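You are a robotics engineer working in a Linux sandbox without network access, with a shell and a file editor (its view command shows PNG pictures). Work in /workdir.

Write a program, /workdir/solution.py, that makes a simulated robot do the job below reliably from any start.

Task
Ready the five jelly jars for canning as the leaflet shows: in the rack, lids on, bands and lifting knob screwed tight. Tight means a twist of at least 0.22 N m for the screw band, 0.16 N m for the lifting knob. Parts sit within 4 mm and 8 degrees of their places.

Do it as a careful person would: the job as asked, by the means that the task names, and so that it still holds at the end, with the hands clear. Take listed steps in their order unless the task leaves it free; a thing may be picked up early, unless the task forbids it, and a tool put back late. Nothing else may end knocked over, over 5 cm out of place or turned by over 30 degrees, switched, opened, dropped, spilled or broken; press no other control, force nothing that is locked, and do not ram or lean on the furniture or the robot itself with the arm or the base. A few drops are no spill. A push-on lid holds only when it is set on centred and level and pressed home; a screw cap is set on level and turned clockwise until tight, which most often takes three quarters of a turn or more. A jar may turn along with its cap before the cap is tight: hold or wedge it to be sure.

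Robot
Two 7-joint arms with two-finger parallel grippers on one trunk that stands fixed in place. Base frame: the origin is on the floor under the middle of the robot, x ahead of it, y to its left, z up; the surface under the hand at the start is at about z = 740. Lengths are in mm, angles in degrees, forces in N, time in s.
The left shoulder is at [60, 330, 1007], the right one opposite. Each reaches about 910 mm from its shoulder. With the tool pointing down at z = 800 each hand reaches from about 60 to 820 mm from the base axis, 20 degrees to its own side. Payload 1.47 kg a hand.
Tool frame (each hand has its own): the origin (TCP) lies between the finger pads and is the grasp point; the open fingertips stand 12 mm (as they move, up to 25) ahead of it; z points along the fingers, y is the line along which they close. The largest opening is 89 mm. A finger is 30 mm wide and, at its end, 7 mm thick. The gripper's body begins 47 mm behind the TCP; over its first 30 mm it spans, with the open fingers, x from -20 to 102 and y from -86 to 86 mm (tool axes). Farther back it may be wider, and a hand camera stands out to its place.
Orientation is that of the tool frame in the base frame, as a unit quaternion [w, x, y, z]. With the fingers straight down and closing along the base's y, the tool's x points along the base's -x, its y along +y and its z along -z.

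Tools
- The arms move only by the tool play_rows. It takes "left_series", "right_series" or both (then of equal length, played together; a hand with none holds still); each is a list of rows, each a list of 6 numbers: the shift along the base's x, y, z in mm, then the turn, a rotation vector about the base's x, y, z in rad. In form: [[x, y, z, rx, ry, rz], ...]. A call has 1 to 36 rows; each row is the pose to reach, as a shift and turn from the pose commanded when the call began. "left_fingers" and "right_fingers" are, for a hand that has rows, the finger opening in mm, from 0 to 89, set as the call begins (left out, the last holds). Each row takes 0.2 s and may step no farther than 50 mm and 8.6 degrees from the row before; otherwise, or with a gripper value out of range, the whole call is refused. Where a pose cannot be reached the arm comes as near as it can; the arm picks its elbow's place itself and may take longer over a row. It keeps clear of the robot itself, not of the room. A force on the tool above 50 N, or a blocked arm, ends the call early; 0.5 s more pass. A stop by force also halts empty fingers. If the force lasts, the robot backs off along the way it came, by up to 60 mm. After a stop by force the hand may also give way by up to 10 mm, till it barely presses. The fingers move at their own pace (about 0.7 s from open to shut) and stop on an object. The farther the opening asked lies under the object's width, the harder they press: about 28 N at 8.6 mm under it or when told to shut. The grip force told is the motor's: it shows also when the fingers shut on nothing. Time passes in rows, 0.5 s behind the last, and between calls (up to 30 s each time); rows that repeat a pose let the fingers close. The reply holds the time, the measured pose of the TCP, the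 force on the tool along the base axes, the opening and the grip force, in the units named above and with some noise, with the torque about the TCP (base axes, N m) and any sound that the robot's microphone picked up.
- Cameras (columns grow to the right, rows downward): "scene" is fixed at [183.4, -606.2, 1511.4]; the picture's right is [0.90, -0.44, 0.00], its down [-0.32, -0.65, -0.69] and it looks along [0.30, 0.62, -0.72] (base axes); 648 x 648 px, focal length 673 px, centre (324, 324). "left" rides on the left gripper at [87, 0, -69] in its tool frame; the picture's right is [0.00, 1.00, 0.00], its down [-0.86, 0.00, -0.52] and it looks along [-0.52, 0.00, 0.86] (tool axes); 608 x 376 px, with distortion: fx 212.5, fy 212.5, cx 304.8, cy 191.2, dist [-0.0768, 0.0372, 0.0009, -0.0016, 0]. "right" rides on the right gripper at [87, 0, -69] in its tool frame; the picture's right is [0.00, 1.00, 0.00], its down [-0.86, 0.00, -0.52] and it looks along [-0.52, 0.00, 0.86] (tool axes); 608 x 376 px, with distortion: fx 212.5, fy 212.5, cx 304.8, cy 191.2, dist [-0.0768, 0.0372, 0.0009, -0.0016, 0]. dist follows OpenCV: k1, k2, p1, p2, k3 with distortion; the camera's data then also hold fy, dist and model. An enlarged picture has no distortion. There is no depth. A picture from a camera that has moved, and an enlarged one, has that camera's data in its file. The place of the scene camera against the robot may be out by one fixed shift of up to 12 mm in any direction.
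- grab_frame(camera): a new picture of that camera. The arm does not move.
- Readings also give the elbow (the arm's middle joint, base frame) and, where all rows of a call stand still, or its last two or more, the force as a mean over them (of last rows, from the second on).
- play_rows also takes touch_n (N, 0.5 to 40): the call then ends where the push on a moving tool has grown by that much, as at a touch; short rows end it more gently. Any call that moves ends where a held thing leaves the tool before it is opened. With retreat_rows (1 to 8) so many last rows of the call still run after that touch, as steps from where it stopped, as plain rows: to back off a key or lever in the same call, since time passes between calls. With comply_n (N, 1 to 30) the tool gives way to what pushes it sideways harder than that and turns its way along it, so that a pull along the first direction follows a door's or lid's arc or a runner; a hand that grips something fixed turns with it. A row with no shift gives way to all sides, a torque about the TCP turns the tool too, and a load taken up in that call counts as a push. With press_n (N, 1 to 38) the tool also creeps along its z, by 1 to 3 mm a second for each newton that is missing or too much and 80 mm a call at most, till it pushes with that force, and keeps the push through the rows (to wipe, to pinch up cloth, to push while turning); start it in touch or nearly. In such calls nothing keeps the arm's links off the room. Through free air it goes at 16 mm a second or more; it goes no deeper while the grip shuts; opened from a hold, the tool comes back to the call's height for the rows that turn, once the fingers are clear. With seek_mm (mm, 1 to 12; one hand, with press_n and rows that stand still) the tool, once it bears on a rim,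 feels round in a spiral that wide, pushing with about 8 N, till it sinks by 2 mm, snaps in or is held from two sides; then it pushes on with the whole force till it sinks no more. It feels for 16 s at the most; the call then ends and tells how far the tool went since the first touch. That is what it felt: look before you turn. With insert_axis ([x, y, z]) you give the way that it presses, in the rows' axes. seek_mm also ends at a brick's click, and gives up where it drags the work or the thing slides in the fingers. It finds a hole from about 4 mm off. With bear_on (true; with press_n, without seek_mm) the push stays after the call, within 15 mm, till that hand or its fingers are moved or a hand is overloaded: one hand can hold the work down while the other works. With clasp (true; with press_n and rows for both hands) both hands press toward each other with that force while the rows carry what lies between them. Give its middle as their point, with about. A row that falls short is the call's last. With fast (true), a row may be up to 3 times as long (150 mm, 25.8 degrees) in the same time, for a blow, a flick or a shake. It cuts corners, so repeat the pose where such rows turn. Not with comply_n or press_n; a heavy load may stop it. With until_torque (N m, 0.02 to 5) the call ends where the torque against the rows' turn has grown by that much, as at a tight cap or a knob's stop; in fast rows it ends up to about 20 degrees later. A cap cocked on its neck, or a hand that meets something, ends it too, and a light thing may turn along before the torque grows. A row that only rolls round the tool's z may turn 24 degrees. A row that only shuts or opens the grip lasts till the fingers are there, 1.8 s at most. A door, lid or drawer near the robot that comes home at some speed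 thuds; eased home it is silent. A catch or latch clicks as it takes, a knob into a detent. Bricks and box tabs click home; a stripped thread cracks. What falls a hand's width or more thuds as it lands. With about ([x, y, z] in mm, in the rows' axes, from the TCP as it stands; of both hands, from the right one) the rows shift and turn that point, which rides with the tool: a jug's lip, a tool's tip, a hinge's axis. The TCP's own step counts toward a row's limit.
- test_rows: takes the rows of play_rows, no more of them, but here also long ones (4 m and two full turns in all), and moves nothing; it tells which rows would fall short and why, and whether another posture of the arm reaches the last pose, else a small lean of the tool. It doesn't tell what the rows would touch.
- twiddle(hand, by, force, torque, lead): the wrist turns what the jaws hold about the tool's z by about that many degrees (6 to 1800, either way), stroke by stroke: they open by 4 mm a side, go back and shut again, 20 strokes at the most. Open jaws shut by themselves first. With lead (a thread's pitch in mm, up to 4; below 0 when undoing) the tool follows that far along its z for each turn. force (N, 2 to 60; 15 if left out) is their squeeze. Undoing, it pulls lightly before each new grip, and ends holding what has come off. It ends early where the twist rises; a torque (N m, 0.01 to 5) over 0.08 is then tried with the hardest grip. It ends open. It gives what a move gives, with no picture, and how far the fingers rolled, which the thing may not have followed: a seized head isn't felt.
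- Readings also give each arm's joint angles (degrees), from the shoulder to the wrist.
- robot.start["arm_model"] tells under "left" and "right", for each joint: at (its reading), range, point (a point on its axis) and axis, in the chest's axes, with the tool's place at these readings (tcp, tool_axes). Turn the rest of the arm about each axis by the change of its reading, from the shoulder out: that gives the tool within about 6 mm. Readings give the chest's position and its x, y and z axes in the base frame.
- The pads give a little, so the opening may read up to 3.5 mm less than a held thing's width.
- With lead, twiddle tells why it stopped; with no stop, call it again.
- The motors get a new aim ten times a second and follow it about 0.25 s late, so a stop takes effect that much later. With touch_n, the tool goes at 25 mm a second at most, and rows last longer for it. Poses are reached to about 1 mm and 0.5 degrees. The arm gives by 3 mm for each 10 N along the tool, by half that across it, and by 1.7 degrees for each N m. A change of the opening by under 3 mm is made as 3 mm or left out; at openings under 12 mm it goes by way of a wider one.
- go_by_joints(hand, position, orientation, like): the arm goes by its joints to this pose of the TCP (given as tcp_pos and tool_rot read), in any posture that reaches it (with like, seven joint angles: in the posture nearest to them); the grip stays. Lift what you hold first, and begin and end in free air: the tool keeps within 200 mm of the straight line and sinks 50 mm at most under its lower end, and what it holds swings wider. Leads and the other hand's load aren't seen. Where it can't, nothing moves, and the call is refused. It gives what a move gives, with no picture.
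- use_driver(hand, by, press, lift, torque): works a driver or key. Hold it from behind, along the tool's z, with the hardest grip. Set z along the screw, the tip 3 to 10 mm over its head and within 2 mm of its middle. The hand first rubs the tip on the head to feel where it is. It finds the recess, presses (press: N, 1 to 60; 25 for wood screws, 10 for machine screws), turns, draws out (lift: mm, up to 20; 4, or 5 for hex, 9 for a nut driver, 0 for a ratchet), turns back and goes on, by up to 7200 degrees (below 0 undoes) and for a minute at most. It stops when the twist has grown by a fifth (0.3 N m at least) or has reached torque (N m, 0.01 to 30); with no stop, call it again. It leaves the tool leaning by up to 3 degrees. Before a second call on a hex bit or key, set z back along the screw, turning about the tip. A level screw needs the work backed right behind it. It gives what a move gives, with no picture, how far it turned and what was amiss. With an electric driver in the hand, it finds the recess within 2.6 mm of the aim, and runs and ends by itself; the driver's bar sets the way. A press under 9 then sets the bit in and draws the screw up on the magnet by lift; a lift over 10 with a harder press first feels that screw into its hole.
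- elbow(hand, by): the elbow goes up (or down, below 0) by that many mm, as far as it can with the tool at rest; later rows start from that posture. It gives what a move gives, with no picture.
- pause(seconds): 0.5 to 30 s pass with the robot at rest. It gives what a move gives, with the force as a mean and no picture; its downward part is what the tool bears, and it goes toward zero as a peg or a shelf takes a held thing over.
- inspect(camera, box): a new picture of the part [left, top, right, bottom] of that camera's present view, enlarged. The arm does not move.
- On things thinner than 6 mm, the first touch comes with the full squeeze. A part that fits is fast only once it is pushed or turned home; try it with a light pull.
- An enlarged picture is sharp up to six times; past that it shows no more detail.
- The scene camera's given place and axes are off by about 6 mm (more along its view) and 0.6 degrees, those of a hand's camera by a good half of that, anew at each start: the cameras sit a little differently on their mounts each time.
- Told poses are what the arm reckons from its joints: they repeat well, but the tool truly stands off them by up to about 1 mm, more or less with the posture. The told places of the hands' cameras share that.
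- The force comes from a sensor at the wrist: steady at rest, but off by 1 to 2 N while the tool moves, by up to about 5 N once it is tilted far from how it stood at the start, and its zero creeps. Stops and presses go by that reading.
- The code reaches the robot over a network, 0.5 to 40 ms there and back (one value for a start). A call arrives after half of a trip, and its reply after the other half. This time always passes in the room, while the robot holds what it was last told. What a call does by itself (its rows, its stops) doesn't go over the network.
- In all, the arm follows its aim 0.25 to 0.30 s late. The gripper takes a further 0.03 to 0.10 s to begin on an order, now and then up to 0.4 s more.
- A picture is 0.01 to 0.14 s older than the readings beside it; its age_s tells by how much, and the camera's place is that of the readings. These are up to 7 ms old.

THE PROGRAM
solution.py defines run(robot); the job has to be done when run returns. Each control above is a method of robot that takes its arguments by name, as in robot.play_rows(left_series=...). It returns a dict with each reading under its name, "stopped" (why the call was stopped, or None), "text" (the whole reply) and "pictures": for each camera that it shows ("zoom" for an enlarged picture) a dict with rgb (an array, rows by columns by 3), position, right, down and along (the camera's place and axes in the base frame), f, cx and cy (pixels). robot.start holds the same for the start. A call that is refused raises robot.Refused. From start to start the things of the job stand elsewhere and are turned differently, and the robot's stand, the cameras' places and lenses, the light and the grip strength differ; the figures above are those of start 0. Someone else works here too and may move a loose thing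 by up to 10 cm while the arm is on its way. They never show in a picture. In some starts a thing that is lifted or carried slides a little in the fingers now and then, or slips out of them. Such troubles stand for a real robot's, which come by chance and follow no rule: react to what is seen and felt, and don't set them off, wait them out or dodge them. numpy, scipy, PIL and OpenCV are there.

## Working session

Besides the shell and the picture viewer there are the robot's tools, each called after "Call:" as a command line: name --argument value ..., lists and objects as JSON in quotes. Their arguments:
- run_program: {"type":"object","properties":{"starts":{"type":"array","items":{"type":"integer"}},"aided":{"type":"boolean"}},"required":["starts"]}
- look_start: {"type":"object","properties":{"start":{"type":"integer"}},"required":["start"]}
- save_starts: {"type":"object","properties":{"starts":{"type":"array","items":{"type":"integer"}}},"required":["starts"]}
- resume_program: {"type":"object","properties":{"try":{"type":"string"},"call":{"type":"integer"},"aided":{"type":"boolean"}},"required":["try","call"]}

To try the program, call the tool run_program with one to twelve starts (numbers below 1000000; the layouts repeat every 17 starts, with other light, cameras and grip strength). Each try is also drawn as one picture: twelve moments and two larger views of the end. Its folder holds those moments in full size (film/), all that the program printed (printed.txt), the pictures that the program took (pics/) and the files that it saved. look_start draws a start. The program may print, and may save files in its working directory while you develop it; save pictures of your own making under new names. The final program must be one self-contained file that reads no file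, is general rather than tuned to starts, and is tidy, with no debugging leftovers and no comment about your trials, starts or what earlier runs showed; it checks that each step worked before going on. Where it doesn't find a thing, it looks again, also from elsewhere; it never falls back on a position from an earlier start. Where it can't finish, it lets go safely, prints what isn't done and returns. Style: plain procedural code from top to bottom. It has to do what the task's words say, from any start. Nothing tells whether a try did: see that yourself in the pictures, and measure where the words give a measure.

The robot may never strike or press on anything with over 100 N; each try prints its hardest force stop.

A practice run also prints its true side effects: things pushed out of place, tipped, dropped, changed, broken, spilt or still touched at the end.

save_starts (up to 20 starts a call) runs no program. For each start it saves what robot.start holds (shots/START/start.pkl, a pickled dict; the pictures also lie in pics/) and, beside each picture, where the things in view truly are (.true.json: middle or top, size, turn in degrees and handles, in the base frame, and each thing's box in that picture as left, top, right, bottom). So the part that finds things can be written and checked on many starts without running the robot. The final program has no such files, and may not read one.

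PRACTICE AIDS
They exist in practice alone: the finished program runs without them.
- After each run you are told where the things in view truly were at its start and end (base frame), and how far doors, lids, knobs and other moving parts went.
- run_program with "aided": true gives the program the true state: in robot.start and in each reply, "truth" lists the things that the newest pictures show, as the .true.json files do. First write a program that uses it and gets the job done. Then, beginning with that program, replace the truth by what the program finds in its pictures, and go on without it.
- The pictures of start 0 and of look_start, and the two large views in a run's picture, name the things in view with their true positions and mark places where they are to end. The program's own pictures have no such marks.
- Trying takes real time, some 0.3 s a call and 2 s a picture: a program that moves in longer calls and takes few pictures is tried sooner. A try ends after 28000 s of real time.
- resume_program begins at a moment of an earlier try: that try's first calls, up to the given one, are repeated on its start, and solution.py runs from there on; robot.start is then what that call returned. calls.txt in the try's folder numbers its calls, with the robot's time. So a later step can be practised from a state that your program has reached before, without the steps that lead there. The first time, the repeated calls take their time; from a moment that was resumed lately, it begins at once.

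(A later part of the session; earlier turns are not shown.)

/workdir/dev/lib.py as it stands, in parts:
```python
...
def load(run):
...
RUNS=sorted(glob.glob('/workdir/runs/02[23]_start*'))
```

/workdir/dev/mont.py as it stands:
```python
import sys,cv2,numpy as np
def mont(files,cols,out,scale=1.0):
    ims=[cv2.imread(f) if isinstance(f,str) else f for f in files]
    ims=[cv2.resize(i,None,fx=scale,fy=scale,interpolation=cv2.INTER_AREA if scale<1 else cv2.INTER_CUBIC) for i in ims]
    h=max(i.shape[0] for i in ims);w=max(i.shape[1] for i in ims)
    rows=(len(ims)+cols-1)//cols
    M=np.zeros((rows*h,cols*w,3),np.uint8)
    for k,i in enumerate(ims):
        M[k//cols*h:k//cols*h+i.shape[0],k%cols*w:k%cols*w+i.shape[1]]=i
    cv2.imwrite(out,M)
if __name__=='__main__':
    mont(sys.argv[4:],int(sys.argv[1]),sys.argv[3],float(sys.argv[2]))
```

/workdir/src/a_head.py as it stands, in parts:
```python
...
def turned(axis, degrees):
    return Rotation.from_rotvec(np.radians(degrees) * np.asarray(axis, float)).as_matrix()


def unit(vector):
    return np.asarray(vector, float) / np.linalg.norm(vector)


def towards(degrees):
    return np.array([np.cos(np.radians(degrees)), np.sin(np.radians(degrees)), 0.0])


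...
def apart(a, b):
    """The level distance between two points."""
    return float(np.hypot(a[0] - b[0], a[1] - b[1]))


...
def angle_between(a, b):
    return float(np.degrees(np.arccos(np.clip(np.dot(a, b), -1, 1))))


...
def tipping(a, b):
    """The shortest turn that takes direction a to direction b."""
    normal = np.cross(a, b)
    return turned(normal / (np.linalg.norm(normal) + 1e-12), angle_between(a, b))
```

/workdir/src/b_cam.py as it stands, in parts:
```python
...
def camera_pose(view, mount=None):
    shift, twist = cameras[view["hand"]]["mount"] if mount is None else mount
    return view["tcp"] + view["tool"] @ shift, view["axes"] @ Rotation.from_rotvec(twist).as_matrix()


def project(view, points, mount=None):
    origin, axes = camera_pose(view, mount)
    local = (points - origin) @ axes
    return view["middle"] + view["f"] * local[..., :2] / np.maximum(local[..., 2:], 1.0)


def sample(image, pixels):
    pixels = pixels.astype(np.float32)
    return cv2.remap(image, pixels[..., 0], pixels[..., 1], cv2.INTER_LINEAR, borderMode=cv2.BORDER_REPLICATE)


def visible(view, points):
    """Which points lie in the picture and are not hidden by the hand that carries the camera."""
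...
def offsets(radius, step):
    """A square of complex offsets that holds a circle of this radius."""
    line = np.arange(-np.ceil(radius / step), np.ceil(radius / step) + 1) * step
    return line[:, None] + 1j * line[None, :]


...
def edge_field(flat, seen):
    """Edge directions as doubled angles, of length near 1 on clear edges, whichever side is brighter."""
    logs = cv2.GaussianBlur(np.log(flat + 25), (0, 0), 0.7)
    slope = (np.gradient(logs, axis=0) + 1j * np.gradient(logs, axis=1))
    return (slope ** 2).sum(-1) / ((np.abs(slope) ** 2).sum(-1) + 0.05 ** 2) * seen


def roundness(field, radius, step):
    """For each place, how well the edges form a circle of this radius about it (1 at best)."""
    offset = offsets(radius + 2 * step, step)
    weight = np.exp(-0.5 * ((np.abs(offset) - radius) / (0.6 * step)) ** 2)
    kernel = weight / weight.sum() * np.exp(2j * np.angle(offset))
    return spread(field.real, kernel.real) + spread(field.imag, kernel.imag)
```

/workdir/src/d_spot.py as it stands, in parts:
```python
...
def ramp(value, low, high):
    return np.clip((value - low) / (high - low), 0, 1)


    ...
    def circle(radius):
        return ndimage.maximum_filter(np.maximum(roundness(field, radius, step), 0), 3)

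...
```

```bash
cd /workdir && cat dev/collect1.py dev/lib.py dev/kin.py
```

```text
import numpy as np, pickle
from scipy.spatial.transform import Rotation as Rot
S={}; LOG=[]
SIDE={'left':1,'right':-1}
DOWN=np.diag([-1.,1,-1])
N=np.array([[0,1,0],[-.856,0,-.5169],[-.5169,0,.856]]).T
def note(r):
    S.update(r); return r
def pose(h):
    w,x,y,z=S[h+'_tool_rot']
    return np.array(S[h+'_tcp_pos'],float), Rot.from_quat([x,y,z,w]).as_matrix()
def rz(d): return Rot.from_euler('z',d,degrees=True).as_matrix()
def ori(yaw,lean=0): return rz(yaw)@Rot.from_euler('y',lean,degrees=True).as_matrix()@DOWN
def heading(R): return np.degrees(np.arctan2(-R[0,1],R[1,1]))
def outward(h,p): return 180+np.degrees(np.arctan2(p[1]-330*SIDE[h],p[0]-60))
def near(a,b): return (a-b+180)%360-180+b
def reach(h,p,R):
    d=p-247*R[:,2]-[60,330*SIDE[h],1007]; a=d@R[:,2]
    return np.hypot(a,np.linalg.norm(d-a*R[:,2])-76)
def move(robot,goals,fingers=None,speed=45,hold=1):
    plans={}; n=1
    for h,(p,R) in goals.items():
        p0,R0=pose(h); y0=near(heading(R0),outward(h,p0)+SIDE[h]*S[h+'_joint angles'][6]); y1=near(heading(R),outward(h,p))
        B0=rz(-y0)@R0; w=Rot.from_matrix(rz(-y1)@R@B0.T).as_rotvec()
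        plans[h]=(np.array(p)-p0,y0,y1,B0,w,R0)
        n=max(n,np.linalg.norm(p-p0)/speed,(abs(y1-y0)+np.degrees(np.linalg.norm(w)))/8)
    n=int(np.ceil(n)); rows={}
    for h,(d,y0,y1,B0,w,R0) in plans.items():
        rows[h]=[np.r_[d*s,Rot.from_matrix(rz(y0+(y1-y0)*s)@Rot.from_rotvec(w*s).as_matrix()@B0@R0.T).as_rotvec()] for s in list(np.arange(1,n+1)/n)+[1]*hold]
    done=0; base={h:np.zeros(6) for h in rows}
    while done<n+hold:
        k=min(n+hold,done+20) if n+hold-done>22 else n+hold
        a={}
        for h in rows:
            b=base[h]; Q=Rot.from_rotvec(b[3:]).inv()
            a[h+'_series']=[[*map(float,r[:3]-b[:3]),*map(float,(Rot.from_rotvec(r[3:])*Q).as_rotvec())] for r in rows[h][done:k]]
            if fingers is not None: a[h+'_fingers']=fingers
            base[h]=rows[h][k-1]
        r=note(robot.play_rows(**a)); done=k
        if 'out of reach' in r['text'] or r['stopped']: print('SHORT',[l for l in r['text'].split('\n') if 'reach' in l],r['stopped'])
def look(robot,h,tag,P=None,half=0):
    p,R=pose(h); box=[0,0,608,376]
    if P is not None:
        d=(np.array(P)-p-R@[87,0,-69])@(R@N); u=304+212*d[0]/d[2]; v=190+212*d[1]/d[2]; s=min(187,212*half/d[2])
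        u=np.clip(u,1.62*s,608-1.62*s); v=np.clip(v,s,376-s)
        box=[int(u-1.62*s),int(v-s),int(u+1.62*s),int(v+s)]
    r=robot.inspect(camera=h,box=box)
    LOG.append(dict(tag=tag,hand=h,cam=r['pictures']['zoom'],p=p,R=R,truth=r.get('truth',[]),P=P,q=S[h+'_joint angles']))
    return r
def view(P,yaw,lean,dist):
    R=ori(yaw,lean); return np.array(P)-dist*R@N[:,2]-R@[87,0,-69],R
def park(h): return np.array([330,520*SIDE[h],1000.]),ori(180+20*SIDE[h],0)
def run(robot):
    note(robot.start); T={}
    for h in SIDE:
        x,y,z,w=Rot.from_matrix(ori(180,12)).as_quat()
        note(robot.go_by_joints(hand=h,position=[400,460*SIDE[h],985],orientation=[w,x,y,z],like=[-20,-25,0,145,0,45,-20]))
    for x,y,lean in ((400,460,12),(520,460,22),(650,460,28),(650,170,28),(520,170,22),(400,170,12)):
        move(robot,{h:(np.array([x,y*SIDE[h],985.]),ori(180,lean)) for h in SIDE},fingers=89,hold=2)
        for h in SIDE:
            for t in look(robot,h,'survey').get('truth',[]): T[t['name'],tuple(t['centre'])]=t
    T=list(T.values()); C=np.r_[[t for t in T if 'rack' in t['name']][0]['centre'][:2],746.]
    move(robot,{h:park(h) for h in SIDE})
    for h in SIDE:
        for turn,lean in ((0,30),(-60,10),(-130,0),(60,10),(130,0)):
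            p,R=view(C,outward(h,C)+turn,lean,270)
            while reach(h,p,R)>632: p=p+10*rz(outward(h,p))[:,0]
            move(robot,{h:(p,R)},hold=2); look(robot,h,'rack',C,135)
        mine=[t for t in T if 'rack' not in t['name'] and (t['centre'][1]>C[1])==(h=='left')]
        seen=set()
        for t in sorted(mine,key=lambda t:-t['tilt']):
            if t['tilt']<3 and t['name'] in seen: continue
            if t['tilt']<3: seen.add(t['name'])
            top=np.r_[t['centre'][:2],t['foot_top_z'][1]]; yaw=outward(h,top)
            lean=next((L for L in (0,10,20,30) if reach(h,top+[0,0,100],ori(yaw,L))<635),30)
            move(robot,{h:(np.r_[pose(h)[0][:2],max(930,pose(h)[0][2])],pose(h)[1])},hold=0)
            R=ori(yaw,max(lean,20)); p=np.r_[top[:2],930]-R@[87,0,-69]*[1,1,0]
            if reach(h,p,R)>640: continue
            move(robot,{h:(p,R)},hold=2); look(robot,h,'over',top,110)
            move(robot,{h:(top+[0,0,75],ori(yaw,lean))},hold=2); look(robot,h,'hover',top,55)
        move(robot,{h:(np.r_[pose(h)[0][:2],960],pose(h)[1])},hold=0); move(robot,{h:park(h)})
    pickle.dump((LOG,T),open('log.pkl','wb'))
import glob,pickle,sys,os,time
sys.path.insert(0,'/workdir/dev')
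from mont import mont
for _f in sorted(glob.glob('/workdir/src/[a-e]_*.py')): exec(compile(open(_f).read(),_f,'exec'))
NOM=np.array([[0,1,0],[-.856,0,-.5169],[-.5169,0,.856]]).T
def load(run):
    L,T=pickle.load(open(run+'/log.pkl','rb'))
    for h in SIDE: cameras[h]={'mount':(np.array([87,0,-69.]),np.zeros(3))}
    V=[]
    for l in L:
        c=l['cam']; A=np.stack([c['right'],c['down'],c['along']],1)
        V.append(dict(hand=l['hand'],rgb=c['rgb'].astype(np.float32),axes=A,tool=A@NOM.T,tcp=l['p'],f=c['f'],middle=np.array([c['cx'],c['cy']]),gap=89,tag=l['tag'],truth=l['truth'],P=l['P']))
    if os.path.exists(run+'/mount.pkl') and not os.environ.get('RAW'):
        for h,m in pickle.load(open(run+'/mount.pkl','rb')).items(): cameras[h]['mount']=m
    return V,T
RUNS=sorted(glob.glob('/workdir/runs/02[23]_start*'))
import numpy as np, pickle
from scipy.spatial.transform import Rotation as Rot
from scipy.optimize import least_squares
AM=pickle.load(open('/workdir/shots/4/start.pkl','rb'))['arm_model']
def rz(d): return Rot.from_euler('z',d,degrees=True).as_matrix()
def ry(d): return Rot.from_euler('y',d,degrees=True).as_matrix()
DOWN=np.diag([-1.,1,-1])
def ori(yaw,lean=0): return rz(yaw)@ry(-lean)@DOWN
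def fk(h,q):
    m=AM[h]; R=np.eye(3); t=np.zeros(3); pts=[]; axs=[]
    for a,p,ax,v in zip(m['at'],m['point'],m['axis'],q):
        p=np.array(p); pts.append(R@p+t+[0,0,1007]); axs.append(R@ax)
        Q=Rot.from_rotvec(np.array(ax)*np.radians(v-a)).as_matrix()
        t=R@(p-Q@p)+t; R=R@Q
    return np.array(pts), np.array(axs), R@m['tcp']+t+[0,0,1007], R@np.array(m['tool_axes']).T
def ik(h,p,R,q0,it=60):
    q=np.array(q0,float); lo,hi=np.array(AM[h]['range']).T
    for k in range(it):
        P,A,t,Q=fk(h,q)
        e=np.r_[p-t,200*Rot.from_matrix(R@Q.T).as_rotvec()]
        if np.abs(e).max()<.05: return q,0
        J=np.r_[np.cross(A,t-P).T,200*A.T]
        d=J.T@np.linalg.solve(J@J.T+100*np.eye(6),e)
        d*=min(1,.4/np.abs(d).max())
        q=np.clip(q+np.degrees(d),lo,hi)
    return q,np.abs(e).max()
if __name__=='__main__':
    rng=np.random.default_rng(0)
    h='right'; lo,hi=np.array(AM[h]['range']).T
    for rack in [(560,40),(521,86),(710,148)]:
      for az in (216,):
        e=14; J=np.r_[np.array(rack)+73*np.array([np.cos(np.radians(216)),np.sin(np.radians(216))]),787]
        R=ori(az,-(90-e)); p=J-15*R[:,2]
        out=[]
        for k in range(150):
            q,err=ik(h,p,R,rng.uniform(lo,hi))
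            if err==0:
                P,A,t,Q=fk(h,q); out.append((np.minimum(q-lo,hi-q).min(),q,P))
        print(rack,az,R[:,0].round(2))
        for m,q,P in sorted(out,key=lambda o:-o[0]):
            if P[4][2]>830 and P[3][2]>900 and m>10: print('  ',round(m),q.round(0),'elb',P[3].round(0),'wr',P[4].round(0))
```

View /workdir/start0/pics/000_scene.png

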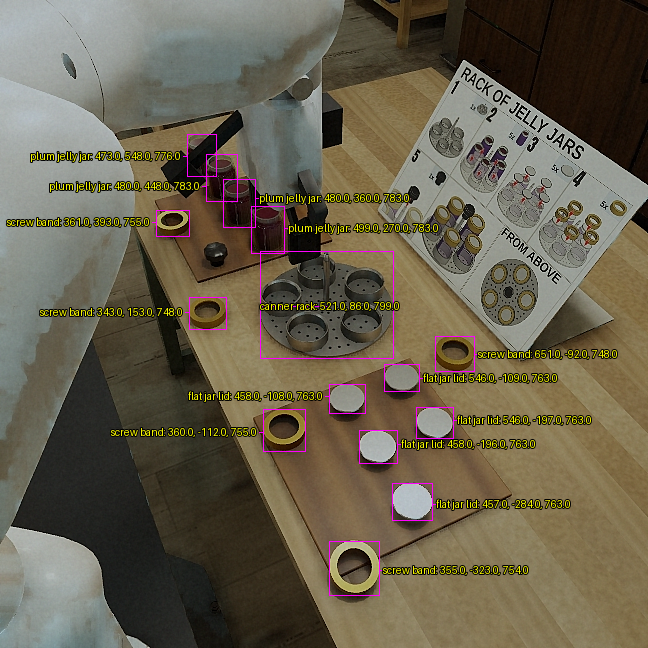

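```bash
cd /workdir && cat dev/mont.py dev/t_spot.py; ls runs/023_start17 runs/006_start4 runs/006_start4/pics | head -100; cd dev; python -c "
from lib import *
for r in RUNS:
    V,T=load(r); print(r[-12:],[(v['tag'][0]) for v in V if v['tag'] in('over','hover')], len(T))
print(T[0]); print(T[1])
"
```

```text
import sys,cv2,numpy as np
def mont(files,cols,out,scale=1.0):
    ims=[cv2.imread(f) if isinstance(f,str) else f for f in files]
    ims=[cv2.resize(i,None,fx=scale,fy=scale,interpolation=cv2.INTER_AREA if scale<1 else cv2.INTER_CUBIC) for i in ims]
    h=max(i.shape[0] for i in ims);w=max(i.shape[1] for i in ims)
    rows=(len(ims)+cols-1)//cols
    M=np.zeros((rows*h,cols*w,3),np.uint8)
    for k,i in enumerate(ims):
        M[k//cols*h:k//cols*h+i.shape[0],k%cols*w:k%cols*w+i.shape[1]]=i
    cv2.imwrite(out,M)
if __name__=='__main__':
    mont(sys.argv[4:],int(sys.argv[1]),sys.argv[3],float(sys.argv[2]))
from lib import *
for run in RUNS:
    V,T=load(run); t=time.time(); S=[v for v in V if v['tag']=='survey']; out=run[-7:]
    for k in SPOT_HEIGHT:
        P=spot(k,S,(620,40),(340,680)); tr=[x for x in T if x['name'].endswith(k)]
        if k=='knob': out+=' knob '+' '.join(f'{s:.2f}@{p[0]:.0f},{p[1]:.0f}' for s,p in P[:3]); continue
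        hit=[max([(s,apart(p,x['centre'])) for s,p in P if apart(p,x['centre'])<15],default=(0,0)) for x in tr]
        fp=[(s,p) for s,p in P if min(apart(p,x['centre']) for x in tr)>=15]
        out+=f" | {k} {min(h[0] for h in hit):.2f} e{max(h[1] for h in hit):.0f} fp "+(f"{fp[0][0]:.2f}@{fp[0][1][0]:.0f},{fp[0][1][1]:.0f}" if fp else '-')
    print(out,round(time.time()-t,1))
runs/006_start4:
calls.txt
film
film.png
pics
printed.txt
solution.py

runs/006_start4/pics:
000_left.json
000_left.png
000_right.json
000_right.png
000_scene.json
000_scene.png
034_zoom.json
034_zoom.png
038_zoom.json
038_zoom.png
043_left.json
043_left.png
044_zoom.json
044_zoom.png
051_zoom.json
051_zoom.png
055_zoom.json
055_zoom.png
057_right.json
057_right.png
061_right.json
061_right.png
062_zoom.json
062_zoom.png
068_zoom.json
068_zoom.png
072_zoom.json
072_zoom.png
074_right.json
074_right.png
075_zoom.json
075_zoom.png

runs/023_start17:
calls.txt
film
film.png
log.pkl
mount.pkl
pics
printed.txt
solution.py
/022_start18 ['o', 'h', 'o', 'h', 'o', 'h', 'o', 'h', 'o', 'h', 'o', 'h', 'o', 'h'] 16
/022_start24 ['o', 'h', 'o', 'h', 'o', 'h', 'o', 'h', 'o', 'h'] 16
/022_start25 ['o', 'h', 'o', 'h', 'o', 'h', 'o', 'h', 'o', 'h', 'o', 'h'] 16
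/023_start17 ['o', 'h', 'o', 'h', 'o', 'h', 'o', 'h', 'o', 'h'] 16
/023_start19 ['o', 'h', 'o', 'h', 'o', 'h', 'o', 'h', 'o', 'h', 'o', 'h', 'o', 'h'] 16
/023_start20 ['o', 'h', 'o', 'h', 'o', 'h', 'o', 'h', 'o', 'h'] 16
/023_start22 ['o', 'h', 'o', 'h', 'o', 'h', 'o', 'h', 'o', 'h'] 16
/023_start23 ['o', 'h', 'o', 'h', 'o', 'h', 'o', 'h', 'o', 'h'] 16
/023_start26 ['o', 'h', 'o', 'h', 'o', 'h', 'o', 'h', 'o', 'h', 'o', 'h'] 16
/023_start27 ['o', 'h', 'o', 'h', 'o', 'h', 'o', 'h', 'o', 'h'] 16
/023_start29 ['o', 'h', 'o', 'h', 'o', 'h', 'o', 'h', 'o', 'h'] 16
/023_start30 ['o', 'h', 'o', 'h', 'o', 'h', 'o', 'h', 'o', 'h', 'o', 'h'] 16
/023_start33 ['o', 'h', 'o', 'h', 'o', 'h', 'o', 'h', 'o', 'h'] 16
{'name': 'canner rack', 'centre': [654.0, 133.0, 799.0], 'size': [216.0, 216.0, 119.0], 'yaw': -94.0, 'tilt': 0, 'foot_top_z': [740.0, 859.0]}
{'name': 'plum jelly jar', 'centre': [640.0, 483.0, 783.0], 'size': [55.0, 55.0, 72.0], 'yaw': -92.0, 'tilt': 0, 'foot_top_z': [747.0, 819.0]}
```

```bash
cd /workdir/dev && cat > t_tiles.py <<'E'
from lib import *
tiles={}
for run in RUNS[:7]:
    V,T=load(run)
    for i,v in enumerate(V):
        if v['tag']=='hover':
            t=min(T,key=lambda t:apart(t['centre'],v['P']))
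            k=t['name'].split()[-1]
            o=V[i-1]; c=project(o,v['P']).astype(int); 
            a=cv2.getRectSubPix(o['rgb'],(200,200),tuple(map(float,c)))
            c=project(v,v['P']); b=cv2.resize(cv2.getRectSubPix(v['rgb'],(300,300),tuple(map(float,c))),(200,200),interpolation=cv2.INTER_AREA)
            im=np.hstack([a,b])[...,::-1].astype(np.uint8).copy(); cv2.putText(im,f"{run[-2:]} {t['tilt']}",(2,12),0,.45,(0,255,0))
            tiles.setdefault(k,[]).append(im)
for k in tiles: mont(tiles[k][:12],3,f'../tmp/{k}.png'); print(k,len(tiles[k]))
E
python t_tiles.py
```

```text
jar 11
band 22
lid 7
```

View /workdir/tmp/jar.png

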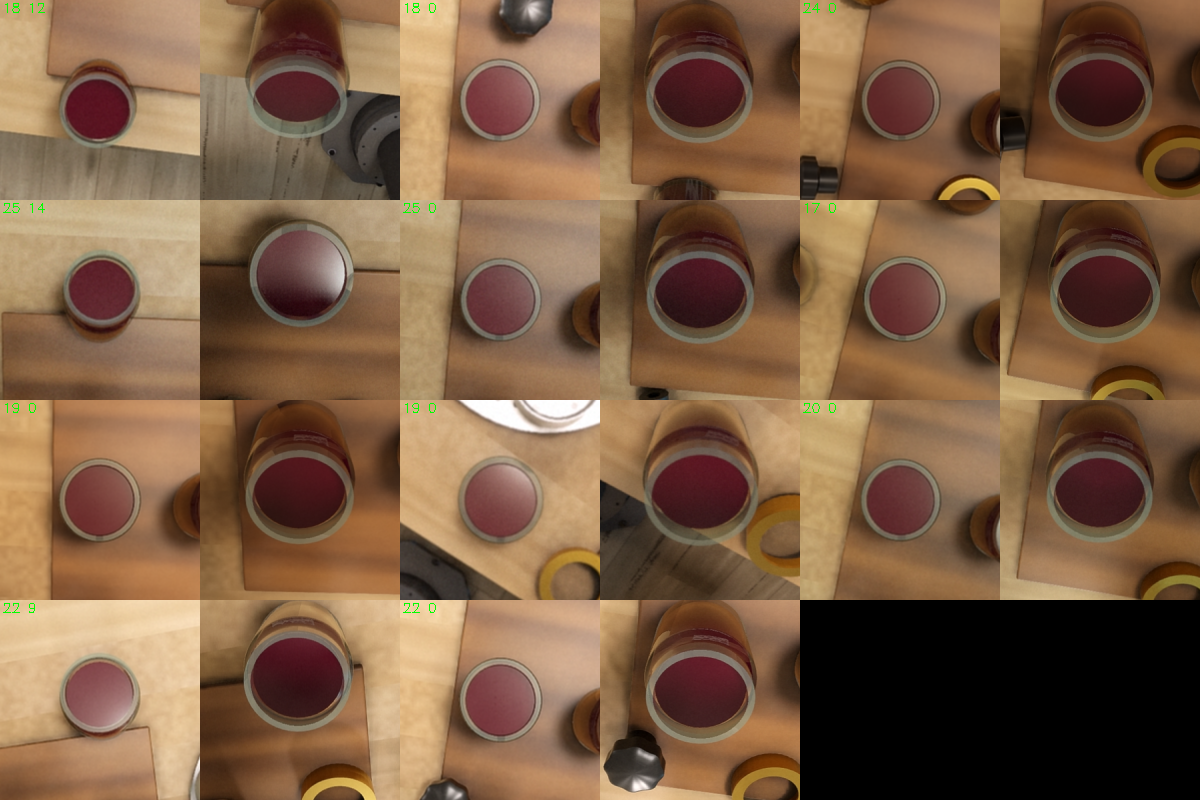

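View /workdir/tmp/band.png

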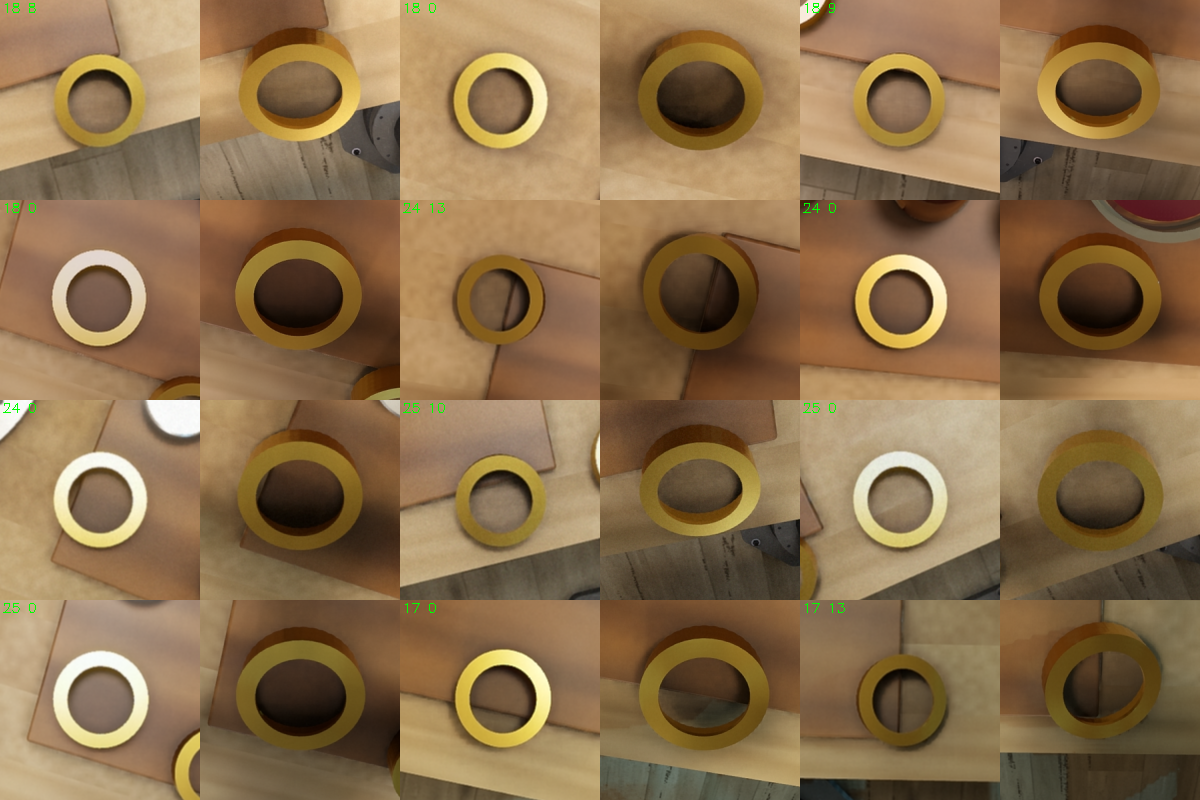

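View /workdir/tmp/lid.png

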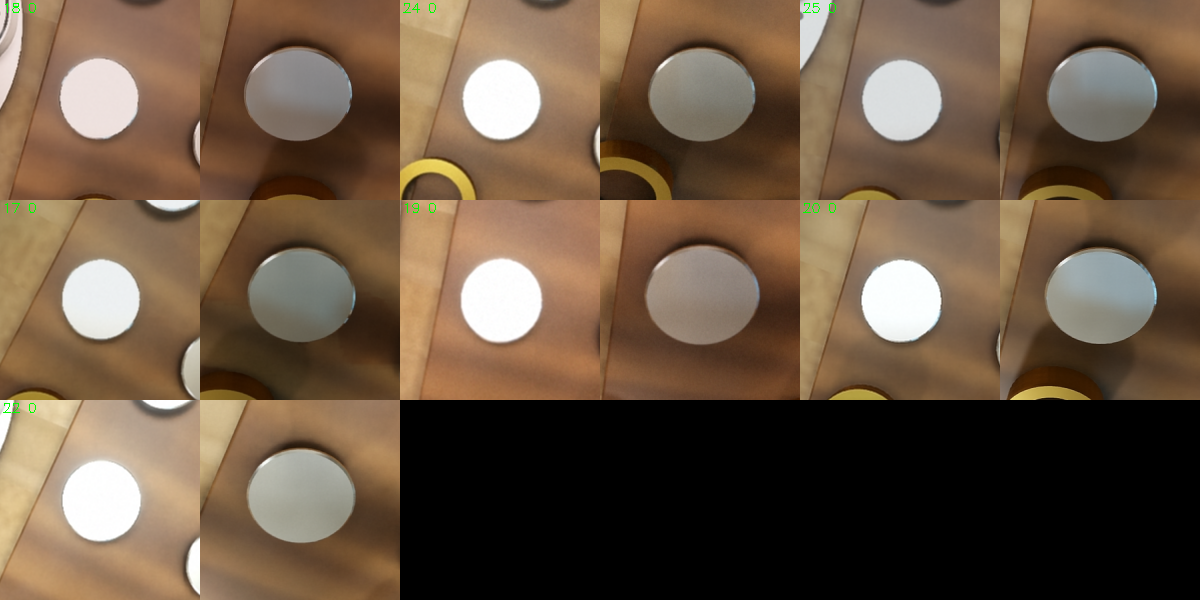

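```bash
cd /workdir/dev && cat t_knobtiles.py; python -c "
import pickle
for f in ('../runs/017_start4/knob.pkl','../runs/018_start4/knob2.pkl'):
    d=pickle.load(open(f,'rb')); print(type(d),len(d)); 
    x=d[0] if isinstance(d,list) else d
    print(type(x), x.keys() if isinstance(x,dict) else [type(i) for i in x])
"; cd ..; python dev/mont.py 3 0.66 tmp/m.png runs/006_start4/pics/0*zoom.png; python dev/mont.py 3 0.66 tmp/k.png runs/017_start4/pics/*zoom.png runs/018_start4/pics/*zoom.png
```

```text
from lib import *
K={18:(748,386),24:(624,470),25:(484,414),17:(396,266),19:(588,142),20:(498,254),22:(444,436),23:(864,486),26:(736,576),27:(498,414),29:(500,486),30:(348,352),33:(496,148)}
if __name__=='__main__':
  rows=[]
  for run in RUNS:
    V,T=load(run); k=K[int(run[-2:])]; row=[]
    for v in V:
        if v['tag']!='survey': continue
        g=level_grid([*k,767],(50,50),1.)
        if visible(v,g)[30:-30,30:-30].mean()<.9: continue
        row.append(sample(v['rgb'],project(v,g))[...,::-1].astype(np.uint8))
    rows+=(row+[np.zeros((101,101,3),np.uint8)]*7)[:7]
  mont(rows,14,'../tmp/m.png')
<class 'list'> 5
<class 'tuple'> [<class 'dict'>, <class 'tuple'>]
<class 'list'> 4
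<class 'tuple'> [<class 'dict'>, <class 'tuple'>]
```

View /workdir/tmp/m.png

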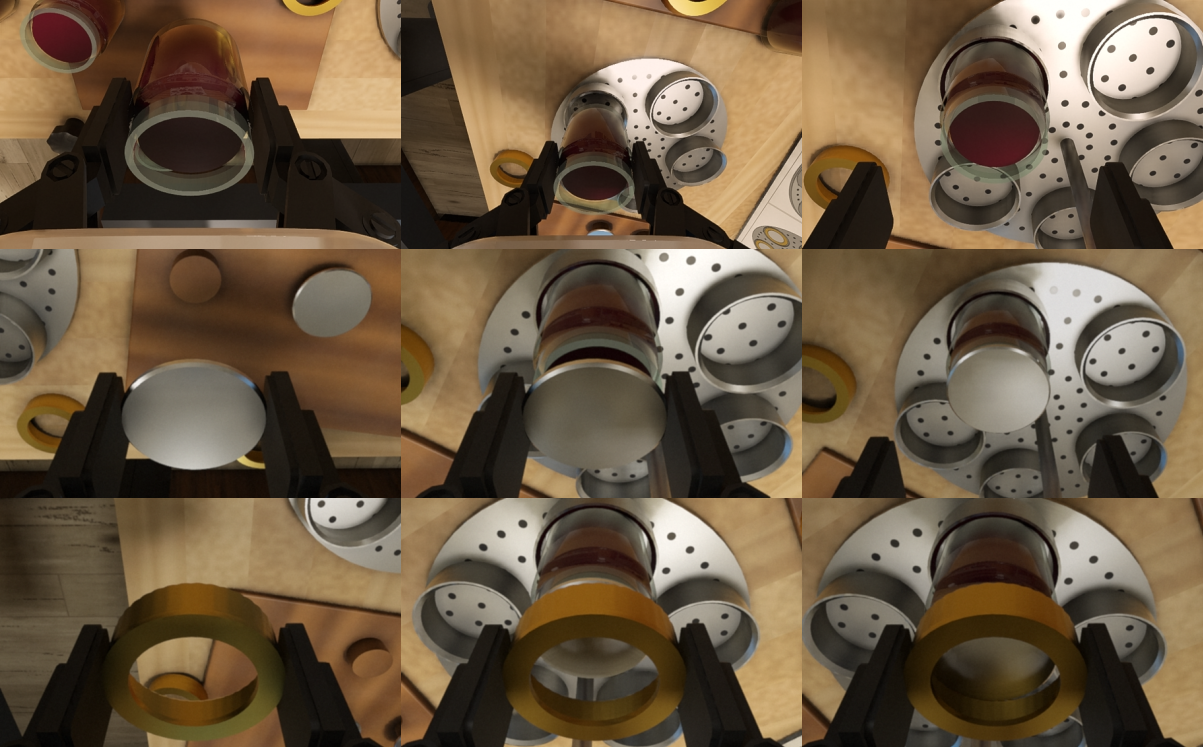

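View /workdir/tmp/k.png

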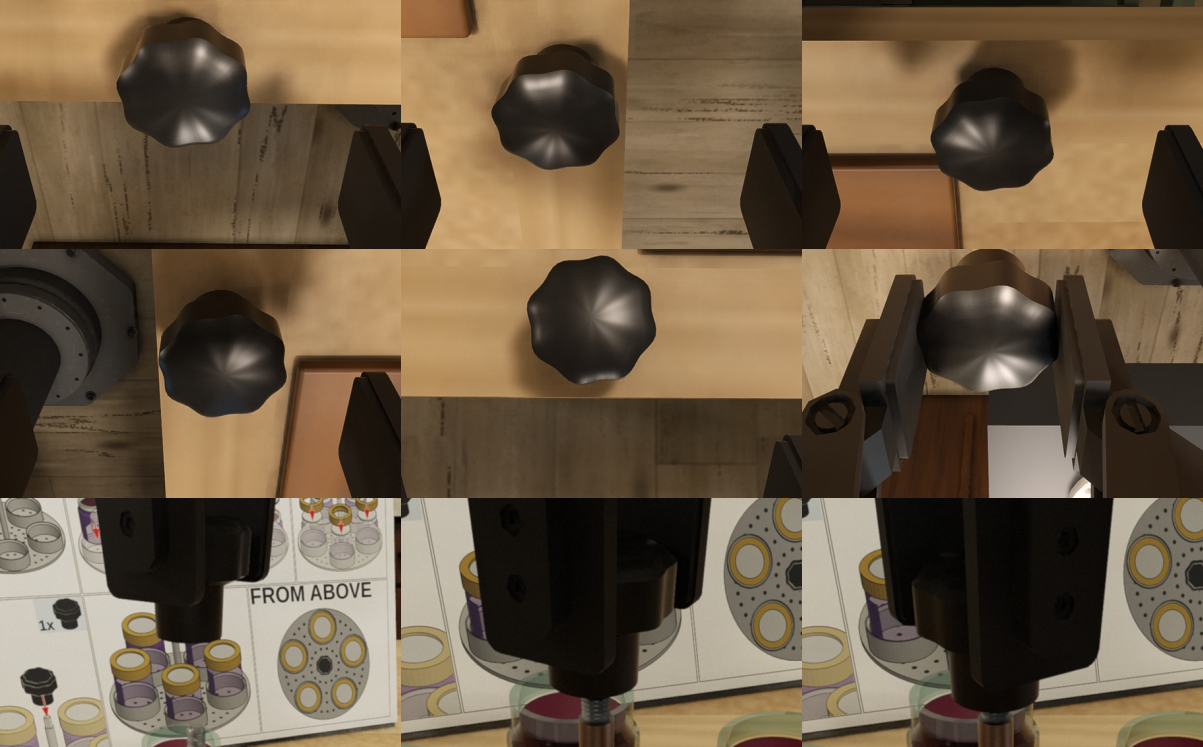

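```bash
cd /workdir && cat > src/e_rims.py <<'E'


# ---------------------------------------------------------------- measuring round parts

RIMS = {"jar": (25.0, 21.5), "lid": (24.6,), "band": (29.0, 20.0)}


def in_plane(middle, axis, places):
    """Points of the plane square to this axis, given as complex offsets from its middle."""
    u, v, _ = tipping(UP, axis).T
    return middle + places.real[..., None] * u + places.imag[..., None] * v


def axes_around(axis, *tilts):
    """This axis, and others all round it at these angles."""
    frame = tipping(UP, axis)
    return [axis] + [frame @ turned(towards(a), tilt) @ UP
                     for tilt in tilts for a in np.linspace(0, 360, int(tilt), endpoint=False)]


def search_rims(kind, view, top, axes, within, rises):
    """The pose near this one at which the edges in the picture best form the part's rims."""
    pixels_per_mm = view["f"] / np.linalg.norm(top - camera_pose(view)[0])
    soft = cv2.GaussianBlur(view["rgb"], (0, 0), 0.3 * pixels_per_mm)
    square = offsets(within + RIMS[kind][0] + 3, 1.0)
    seen = visible(view, in_plane(top, axes[0], square))
    best = (-1.0, top, axes[0])
    for axis in axes:
        for rise in rises:
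            grid = in_plane(top + rise * axes[0], axis, square)
            field = edge_field(sample(soft, project(view, grid)), seen)
            score = np.mean([roundness(field, radius, 1.0) for radius in RIMS[kind]], 0) * (np.abs(square) <= within)
            score -= 0.003 * angle_between(axis, axes[0])
            if score.max() > best[0]:
                best = (score.max(), grid[np.unravel_index(score.argmax(), score.shape)], axis)
    return best[1:]


def edge_rays(view, top, axis, radius, width):
    """Rays through the strongest edge near each point of a circle, and how clear those edges are."""
    spokes = np.exp(1j * np.radians(np.arange(0, 360, 2.0)))
    across = np.arange(-width - 0.8, width + 0.81, 0.1)
    points = in_plane(top, axis, spokes[:, None] * (radius + across))
    profile = np.sqrt(sample(view["rgb"], project(view, points)) + 10)
    slope = np.linalg.norm(ndimage.gaussian_filter(profile, (1, 2.5, 0), (0, 1, 0), mode="nearest"), axis=-1)
    crest = (slope == ndimage.maximum_filter1d(slope, 5, axis=1)) & (np.abs(across) <= width)
    best = (slope * crest * np.exp(-(across / width) ** 2)).argmax(1)
    pick = (np.arange(len(spokes)), best)
    clear = ramp(slope[pick], 0.02, 0.08) * crest[pick] * visible(view, points[pick])
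    return points[pick] - camera_pose(view)[0], clear


def trace_rims(kind, views, top, axis):
    """Refines a pose on the edges; also gives the share of the rims that was found."""
    first, frame = top, tipping(UP, axis)
    q = np.r_[top, 0.0, 0.0]

    def pose(q):
        return q[:3], frame @ unit([q[3], q[4], 1.0])

    def misses(q):
        top, axis = pose(q)
        rows = []
        for origin, radius, rays, clear in edges:
            hits = origin + rays * ((top - origin) @ axis / (rays @ axis))[:, None]
            rows.append((np.linalg.norm(hits - top, axis=1) - radius) * clear)
        return np.concatenate(rows + [0.02 * (top - first), 0.5 * q[3:]])

    for width in (1.6, 1.2, 0.8, 0.8):
        edges = [(camera_pose(view)[0], radius, *edge_rays(view, *pose(q), radius, width))
                 for view in views for radius in RIMS[kind]]
        q = least_squares(misses, q, loss="cauchy", f_scale=0.2 * width, x_scale=[1, 1, 1, 0.04, 0.04]).x
    clear = np.concatenate([edge[3] for edge in edges])
    return (*pose(q), float(np.mean(clear * (np.abs(misses(q)[:-5]) < 0.3 * clear))))
E
cd dev && cat > t_rims.py <<'E'
from lib import *
def draw(v,kind,top,axis,txt=''):
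    im=v['rgb'][...,::-1].astype(np.uint8).copy()
    for r in RIMS[kind]:
        for p in project(v,in_plane(top,axis,r*np.exp(1j*np.radians(np.arange(0,360,15))))): cv2.circle(im,(int(p[0]*8),int(p[1]*8)),8,(0,255,0),-1,cv2.LINE_AA,3)
    im=cv2.getRectSubPix(im,(260,240),tuple(map(float,project(v,top)))); cv2.putText(im,txt,(2,12),0,.45,(0,255,0)); return im
if __name__=='__main__':
  rng=np.random.default_rng(0); tiles={}; out={}
  for run in RUNS:
    V,T=load(run)
    for i,v in enumerate(V):
        if v['tag']!='hover': continue
        t=min(T,key=lambda t:apart(t['centre'],v['P'])); k=t['name'].split()[-1]
        tr=min([x for x in v['truth'] if x['name']==t['name']],key=lambda t:apart(t['centre'],v['P']))
        g=np.r_[v['P'][:2]+rng.uniform(-7,7,2),{'jar':816,'band':760,'lid':766}[k]]; t0=time.time()
        top,axis=search_rims(k,v,g,axes_around(UP,7,13) if k!='lid' else [UP],18,(-4,0,4))
        t1=time.time()
        top,axis,qual=trace_rims(k,[v],top,axis); t2=time.time()
        top2,axis2,q2=trace_rims(k,[v,V[i-1]],top,axis)
        H=tr['size'][2] if tr['tilt']<2 else {'jar':72,'band':16,'lid':5}[k]
        c=top-axis*H/2
        print(run[-2:],k,'err',(c-tr['centre']).round(1),'topz',top[2].round(1),tr['foot_top_z'][1],'tilt',round(angle_between(axis,UP),1),tr['tilt'],'q',round(qual,2),'| 2v',(top2-top).round(1),round(angle_between(axis2,UP),1),round(q2,2),'t',round(t1-t0,2),round(t2-t1,2))
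        tiles.setdefault(k,[]).append(draw(v,k,top,axis,f'{run[-2:]} {qual:.2f}'))
  for k in tiles: mont(tiles[k][:20],5,f'../tmp/{k}.png')
E
python t_rims.py | sort -k2,2 -s
```

```text
18 band err [-0.9  0.4 -1.5] topz 758.4 764.0 tilt 7.4 8 q 0.55 | 2v [0.7 0.1 1. ] 7.6 0.66 t 0.38 0.03
18 band err [-0.9 -0.6 -1.8] topz 754.2 755.0 tilt 0.1 0 q 0.54 | 2v [0.5 0.5 0.8] 0.9 0.75 t 0.37 0.02
18 band err [-0.6  0.4 -1.7] topz 758.2 765.0 tilt 8.4 9 q 0.51 | 2v [0.9 0.2 1.7] 9.4 0.53 t 0.37 0.02
18 band err [-0.5  0.6 -1.7] topz 761.3 762.0 tilt 0.1 0 q 0.5 | 2v [0.8 0.4 1.6] 1.3 0.74 t 0.37 0.02
24 band err [-0.3 -0.8 -1.7] topz 760.1 770.0 tilt 12.4 13 q 0.65 | 2v [0.1 0.1 0.1] 12.8 0.67 t 0.37 0.04
24 band err [-1.3 -0.2 -1.2] topz 761.8 762.0 tilt 0.2 0 q 0.5 | 2v [ 0.3 -0.   0.5] 0.2 0.76 t 0.37 0.02
24 band err [-0.5 -0.2 -1.5] topz 761.5 762.0 tilt 0.2 0 q 0.55 | 2v [0.4 0.3 0.8] 0.6 0.79 t 0.38 0.03
25 band err [-0.4  0.2 -1.3] topz 759.6 768.0 tilt 10.1 10 q 0.52 | 2v [ 0.2 -0.2  0.4] 10.3 0.72 t 0.37 0.03
25 band err [-0.7  0.1 -1.3] topz 754.7 755.0 tilt 1.4 0 q 0.58 | 2v [ 0.3 -0.1  0.6] 0.9 0.71 t 0.37 0.03
25 band err [-0.3 -0.4 -1.4] topz 761.6 762.0 tilt 0.1 0 q 0.51 | 2v [0.2 0.2 0.7] 0.7 0.76 t 0.37 0.03
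17 band err [ 0.5 -1.8 -1.2] topz 761.8 762.0 tilt 0.2 0 q 0.51 | 2v [0.6 0.4 1.1] 1.0 0.69 t 0.37 0.03
17 band err [-0.  -0.3  0.1] topz 761.9 771.0 tilt 14.0 13 q 0.6 | 2v [-0.   0.1 -0.2] 13.7 0.66 t 0.37 0.03
17 band err [-0.8 -1.1 -1.6] topz 754.4 755.0 tilt 0.1 0 q 0.54 | 2v [0.3 0.4 0.7] 0.7 0.77 t 0.36 0.03
19 band err [ 0.1  0.1 -0.4] topz 759.5 767.0 tilt 9.2 10 q 0.52 | 2v [0.7 0.1 1. ] 9.3 0.54 t 0.37 0.02
19 band err [-0.3  0.5 -1. ] topz 762.0 762.0 tilt 0.2 0 q 0.51 | 2v [ 0.2 -0.2  0.8] 0.7 0.77 t 0.36 0.02
19 band err [-0.1 -1.5 -1.3] topz 757.7 764.0 tilt 6.7 7 q 0.62 | 2v [0.3 0.3 0.7] 7.3 0.75 t 0.37 0.03
19 band err [-0.8 -0.3 -1. ] topz 762.0 762.0 tilt 0.1 0 q 0.68 | 2v [ 0.1 -0.   0.2] 0.2 0.91 t 0.37 0.03
20 band err [-0.2 -0.8 -1.4] topz 754.6 755.0 tilt 0.4 0 q 0.54 | 2v [0.5 0.1 1. ] 0.4 0.76 t 0.37 0.03
20 band err [-0.7 -0.  -0.7] topz 758.2 764.0 tilt 7.1 7 q 0.49 | 2v [ 0.1 -0.   0.2] 7.2 0.53 t 0.37 0.03
20 band err [-0.6 -0.1 -1.4] topz 761.6 762.0 tilt 0.1 0 q 0.5 | 2v [0.4 0.1 0.6] 0.4 0.65 t 0.37 0.03
22 band err [-0.8 -0.3 -1.1] topz 761.9 762.0 tilt 0.1 0 q 0.51 | 2v [ 0.4 -0.1  0.8] 0.6 0.74 t 0.37 0.03
22 band err [-0.4 -0.9 -1.3] topz 754.7 755.0 tilt 0.2 0 q 0.55 | 2v [0.6 0.5 0.7] 0.7 0.77 t 0.36 0.03
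23 band err [-1.1  0.2 -0.5] topz 759.4 764.0 tilt 8.3 9 q 0.55 | 2v [0.4 0.  0.1] 7.6 0.69 t 0.37 0.03
23 band err [-0.5  0.5 -0.7] topz 762.3 762.0 tilt 0.1 0 q 0.52 | 2v [-0.   0.1 -0. ] 0.3 0.71 t 0.36 0.02
23 band err [-0.3 -0.1 -1.5] topz 754.5 755.0 tilt 1.1 0 q 0.59 | 2v [0.  0.3 0.1] 1.0 0.64 t 0.36 0.03
26 band err [-0.2  0.4 -0.7] topz 762.3 762.0 tilt 0.3 0 q 0.62 | 2v [-0.1  0.  -0.1] 0.2 0.79 t 0.37 0.02
26 band err [-0.3 -0.6 -1. ] topz 758.9 766.0 tilt 8.5 9 q 0.65 | 2v [0.4 0.  0.7] 8.9 0.73 t 0.38 0.03
26 band err [-0.2 -0.3 -0.9] topz 758.1 764.0 tilt 6.9 8 q 0.54 | 2v [0.2 0.1 0.4] 7.2 0.7 t 0.38 0.03
26 band err [-0.5 -0.3 -1.2] topz 761.8 762.0 tilt 0.1 0 q 0.57 | 2v [0.1 0.1 0.5] 0.6 0.81 t 0.37 0.03
27 band err [-0.7 -1.  -1.3] topz 761.7 762.0 tilt 0.2 0 q 0.57 | 2v [ 0.6 -0.1  1.1] 0.9 0.73 t 0.37 0.03
27 band err [-1.2 -0.1 -1.8] topz 759.1 767.0 tilt 9.6 10 q 0.52 | 2v [ 1.  -0.   1.6] 10.1 0.63 t 0.37 0.03
27 band err [-0.5  0.1 -1.5] topz 754.5 755.0 tilt 0.1 0 q 0.56 | 2v [ 0.5 -0.2  0.9] 0.7 0.77 t 0.37 0.03
29 band err [-0.7 -0.1 -1.7] topz 754.3 755.0 tilt 0.4 0 q 0.54 | 2v [ 0.4 -0.4  0.9] 0.4 0.76 t 0.37 0.03
29 band err [-1.2  0.1 -0.5] topz 755.5 755.0 tilt 0.2 0 q 0.52 | 2v [0.2 0.1 0.4] 0.1 0.77 t 0.37 0.02
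30 band err [-0.3  0.3 -0.5] topz 762.5 762.0 tilt 0.2 0 q 0.86 | 2v [0.1 0.2 0.1] 0.3 0.83 t 0.37 0.03
30 band err [-0.6  0.2 -1.1] topz 761.9 762.0 tilt 0.2 0 q 0.69 | 2v [ 0.4 -0.1  0.8] 0.5 0.73 t 0.36 0.02
33 band err [-0.8 -1.3 -1.4] topz 754.6 755.0 tilt 0.2 0 q 0.54 | 2v [0.8 0.4 1. ] 0.4 0.76 t 0.37 0.03
33 band err [-1.1  0.6 -1.1] topz 754.9 755.0 tilt 0.2 0 q 0.54 | 2v [0.3 0.2 0.7] 0.6 0.78 t 0.37 0.03
18 jar err [-1.3  0.3 -1.1] topz 814.1 824.0 tilt 12.5 12 q 0.92 | 2v [0.9 0.1 1.4] 13.2 0.66 t 0.33 0.02
18 jar err [-1.8  0.  -2.3] topz 816.7 819.0 tilt 0.2 0 q 0.98 | 2v [1.  0.2 1.7] 1.2 0.77 t 0.33 0.02
24 jar err [-1.7 -0.4 -2.4] topz 816.6 819.0 tilt 0.1 0 q 0.91 | 2v [0.9 0.1 1.5] 1.0 0.76 t 0.33 0.02
25 jar err [-1.9 -3.8 -1.6] topz 813.9 825.0 tilt 16.5 14 q 0.91 | 2v [ 0.6 -0.5  1.2] 15.8 0.75 t 0.33 0.04
25 jar err [-1.5 -0.4 -1.7] topz 817.3 819.0 tilt 0.0 0 q 0.98 | 2v [0.9 0.1 1.6] 1.1 0.68 t 0.33 0.02
17 jar err [-0.2 -2.6 -2. ] topz 817.0 819.0 tilt 0.3 0 q 0.94 | 2v [1.  0.2 1.8] 1.4 0.62 t 0.33 0.02
19 jar err [-1.2  0.1 -1.4] topz 817.6 819.0 tilt 0.1 0 q 0.96 | 2v [0.8 0.1 1.4] 1.1 0.73 t 0.33 0.02
19 jar err [-0.9 -1.3 -2. ] topz 810.0 812.0 tilt 0.1 0 q 0.97 | 2v [0.5 0.4 1.2] 1.0 0.64 t 0.33 0.02
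20 jar err [-1.2 -0.1 -1.8] topz 817.2 819.0 tilt 0.0 0 q 0.97 | 2v [0.6 0.  1. ] 0.8 0.62 t 0.33 0.02
22 jar err [-1.5  0.8 -1.5] topz 813.0 821.0 tilt 9.0 9 q 0.85 | 2v [ 0.4 -0.2  0.9] 8.3 0.67 t 0.33 0.02
22 jar err [-1.2 -0.4 -1.9] topz 817.1 819.0 tilt 0.1 0 q 0.91 | 2v [0.7 0.1 1.2] 0.9 0.72 t 0.33 0.03
23 jar err [-1.3 -0.5 -1.6] topz 817.4 819.0 tilt 0.4 0 q 0.96 | 2v [0.7 0.2 1.3] 0.8 0.78 t 0.32 0.02
26 jar err [-1.5  0.5 -1.9] topz 817.1 819.0 tilt 0.2 0 q 0.99 | 2v [0.7 0.1 1.3] 0.8 0.73 t 0.33 0.02
27 jar err [-1.  -2.  -1.9] topz 817.1 819.0 tilt 0.2 0 q 0.91 | 2v [1.2 0.  1.9] 1.2 0.57 t 0.33 0.03
29 jar err [-0.3 -0.  -1.8] topz 817.2 819.0 tilt 0.1 0 q 0.97 | 2v [0.6 0.1 1. ] 0.8 0.74 t 0.33 0.03
29 jar err [-1.2 -0.9 -1.3] topz 810.7 812.0 tilt 0.4 0 q 0.91 | 2v [0.8 0.8 1.9] 1.6 0.73 t 0.32 0.02
30 jar err [-1.8  0.7 -2.2] topz 813.3 820.0 tilt 10.1 10 q 0.99 | 2v [ 0.8 -0.3  1.4] 10.8 0.63 t 0.33 0.02
30 jar err [-2.1  0.4 -1.9] topz 817.1 819.0 tilt 0.5 0 q 0.99 | 2v [ 0.8 -0.1  1.4] 1.0 0.67 t 0.32 0.02
30 jar err [-0.8 -0.9 -1.7] topz 810.3 812.0 tilt 0.3 0 q 0.96 | 2v [0.3 0.2 0.7] 0.7 0.72 t 0.32 0.03
33 jar err [ 0.  -0.7 -1.7] topz 814.4 824.0 tilt 12.9 12 q 0.83 | 2v [0.7 0.2 1.2] 13.5 0.65 t 0.32 0.03
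33 jar err [-1.  -0.6 -1.6] topz 817.4 819.0 tilt 0.2 0 q 0.94 | 2v [1.  0.2 1.8] 1.3 0.66 t 0.32 0.02
18 lid err [0.8 1.2 0.2] topz 765.7 766.0 tilt 0.9 0 q 0.91 | 2v [-0.6 -0.2 -1.6] 2.6 0.68 t 0.01 0.02
24 lid err [ 1.  -0.4  0.1] topz 765.6 766.0 tilt 1.1 0 q 0.98 | 2v [-0.7 -0.2 -1.6] 2.5 0.62 t 0.01 0.01
25 lid err [ 1.  -0.6 -0.1] topz 765.4 766.0 tilt 1.9 0 q 0.99 | 2v [-1.5 -0.5 -2.8] 4.3 0.67 t 0.01 0.02
17 lid err [ 1.1 -0.2  0.7] topz 766.2 766.0 tilt 0.3 0 q 0.94 | 2v [-1.1 -0.4 -2.2] 1.7 0.59 t 0.01 0.01
19 lid err [ 0.4 -0.9 -0.3] topz 765.2 766.0 tilt 1.5 0 q 0.92 | 2v [-0.6 -0.2 -1.2] 2.8 0.71 t 0.01 0.02
20 lid err [ 0.1 -0.3  0.2] topz 765.7 766.0 tilt 1.2 0 q 0.88 | 2v [-0.8 -0.4 -2.1] 3.5 0.73 t 0.01 0.02
22 lid err [ 0.5 -0.4  0.2] topz 765.7 766.0 tilt 1.3 0 q 0.95 | 2v [-0.8 -0.2 -1.7] 2.8 0.71 t 0.01 0.01
23 lid err [-0.1 -0.   0.6] topz 766.1 766.0 tilt 0.2 0 q 0.92 | 2v [-0.5 -0.3 -1.1] 0.8 0.68 t 0.01 0.01
26 lid err [0.3 0.4 0.8] topz 766.3 766.0 tilt 1.1 0 q 0.96 | 2v [-1.2 -0.5 -2.7] 3.5 0.59 t 0.01 0.01
27 lid err [0.9 0.1 0.3] topz 765.8 766.0 tilt 1.2 0 q 0.89 | 2v [-1.  -0.3 -2. ] 3.1 0.58 t 0.01 0.02
29 lid err [0.7 0.7 1.2] topz 766.7 766.0 tilt 0.9 0 q 0.96 | 2v [-1.3 -0.4 -2.4] 1.9 0.66 t 0.01 0.01
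30 lid err [ 0.1  0.3 -0.4] topz 765.1 766.0 tilt 1.8 0 q 0.87 | 2v [-0.6 -0.5 -1. ] 3.3 0.76 t 0.01 0.02
33 lid err [0.2 0.9 0.7] topz 766.2 766.0 tilt 0.3 0 q 0.92 | 2v [-1.2 -0.5 -2.5] 2.0 0.6 t 0.01 0.02
```

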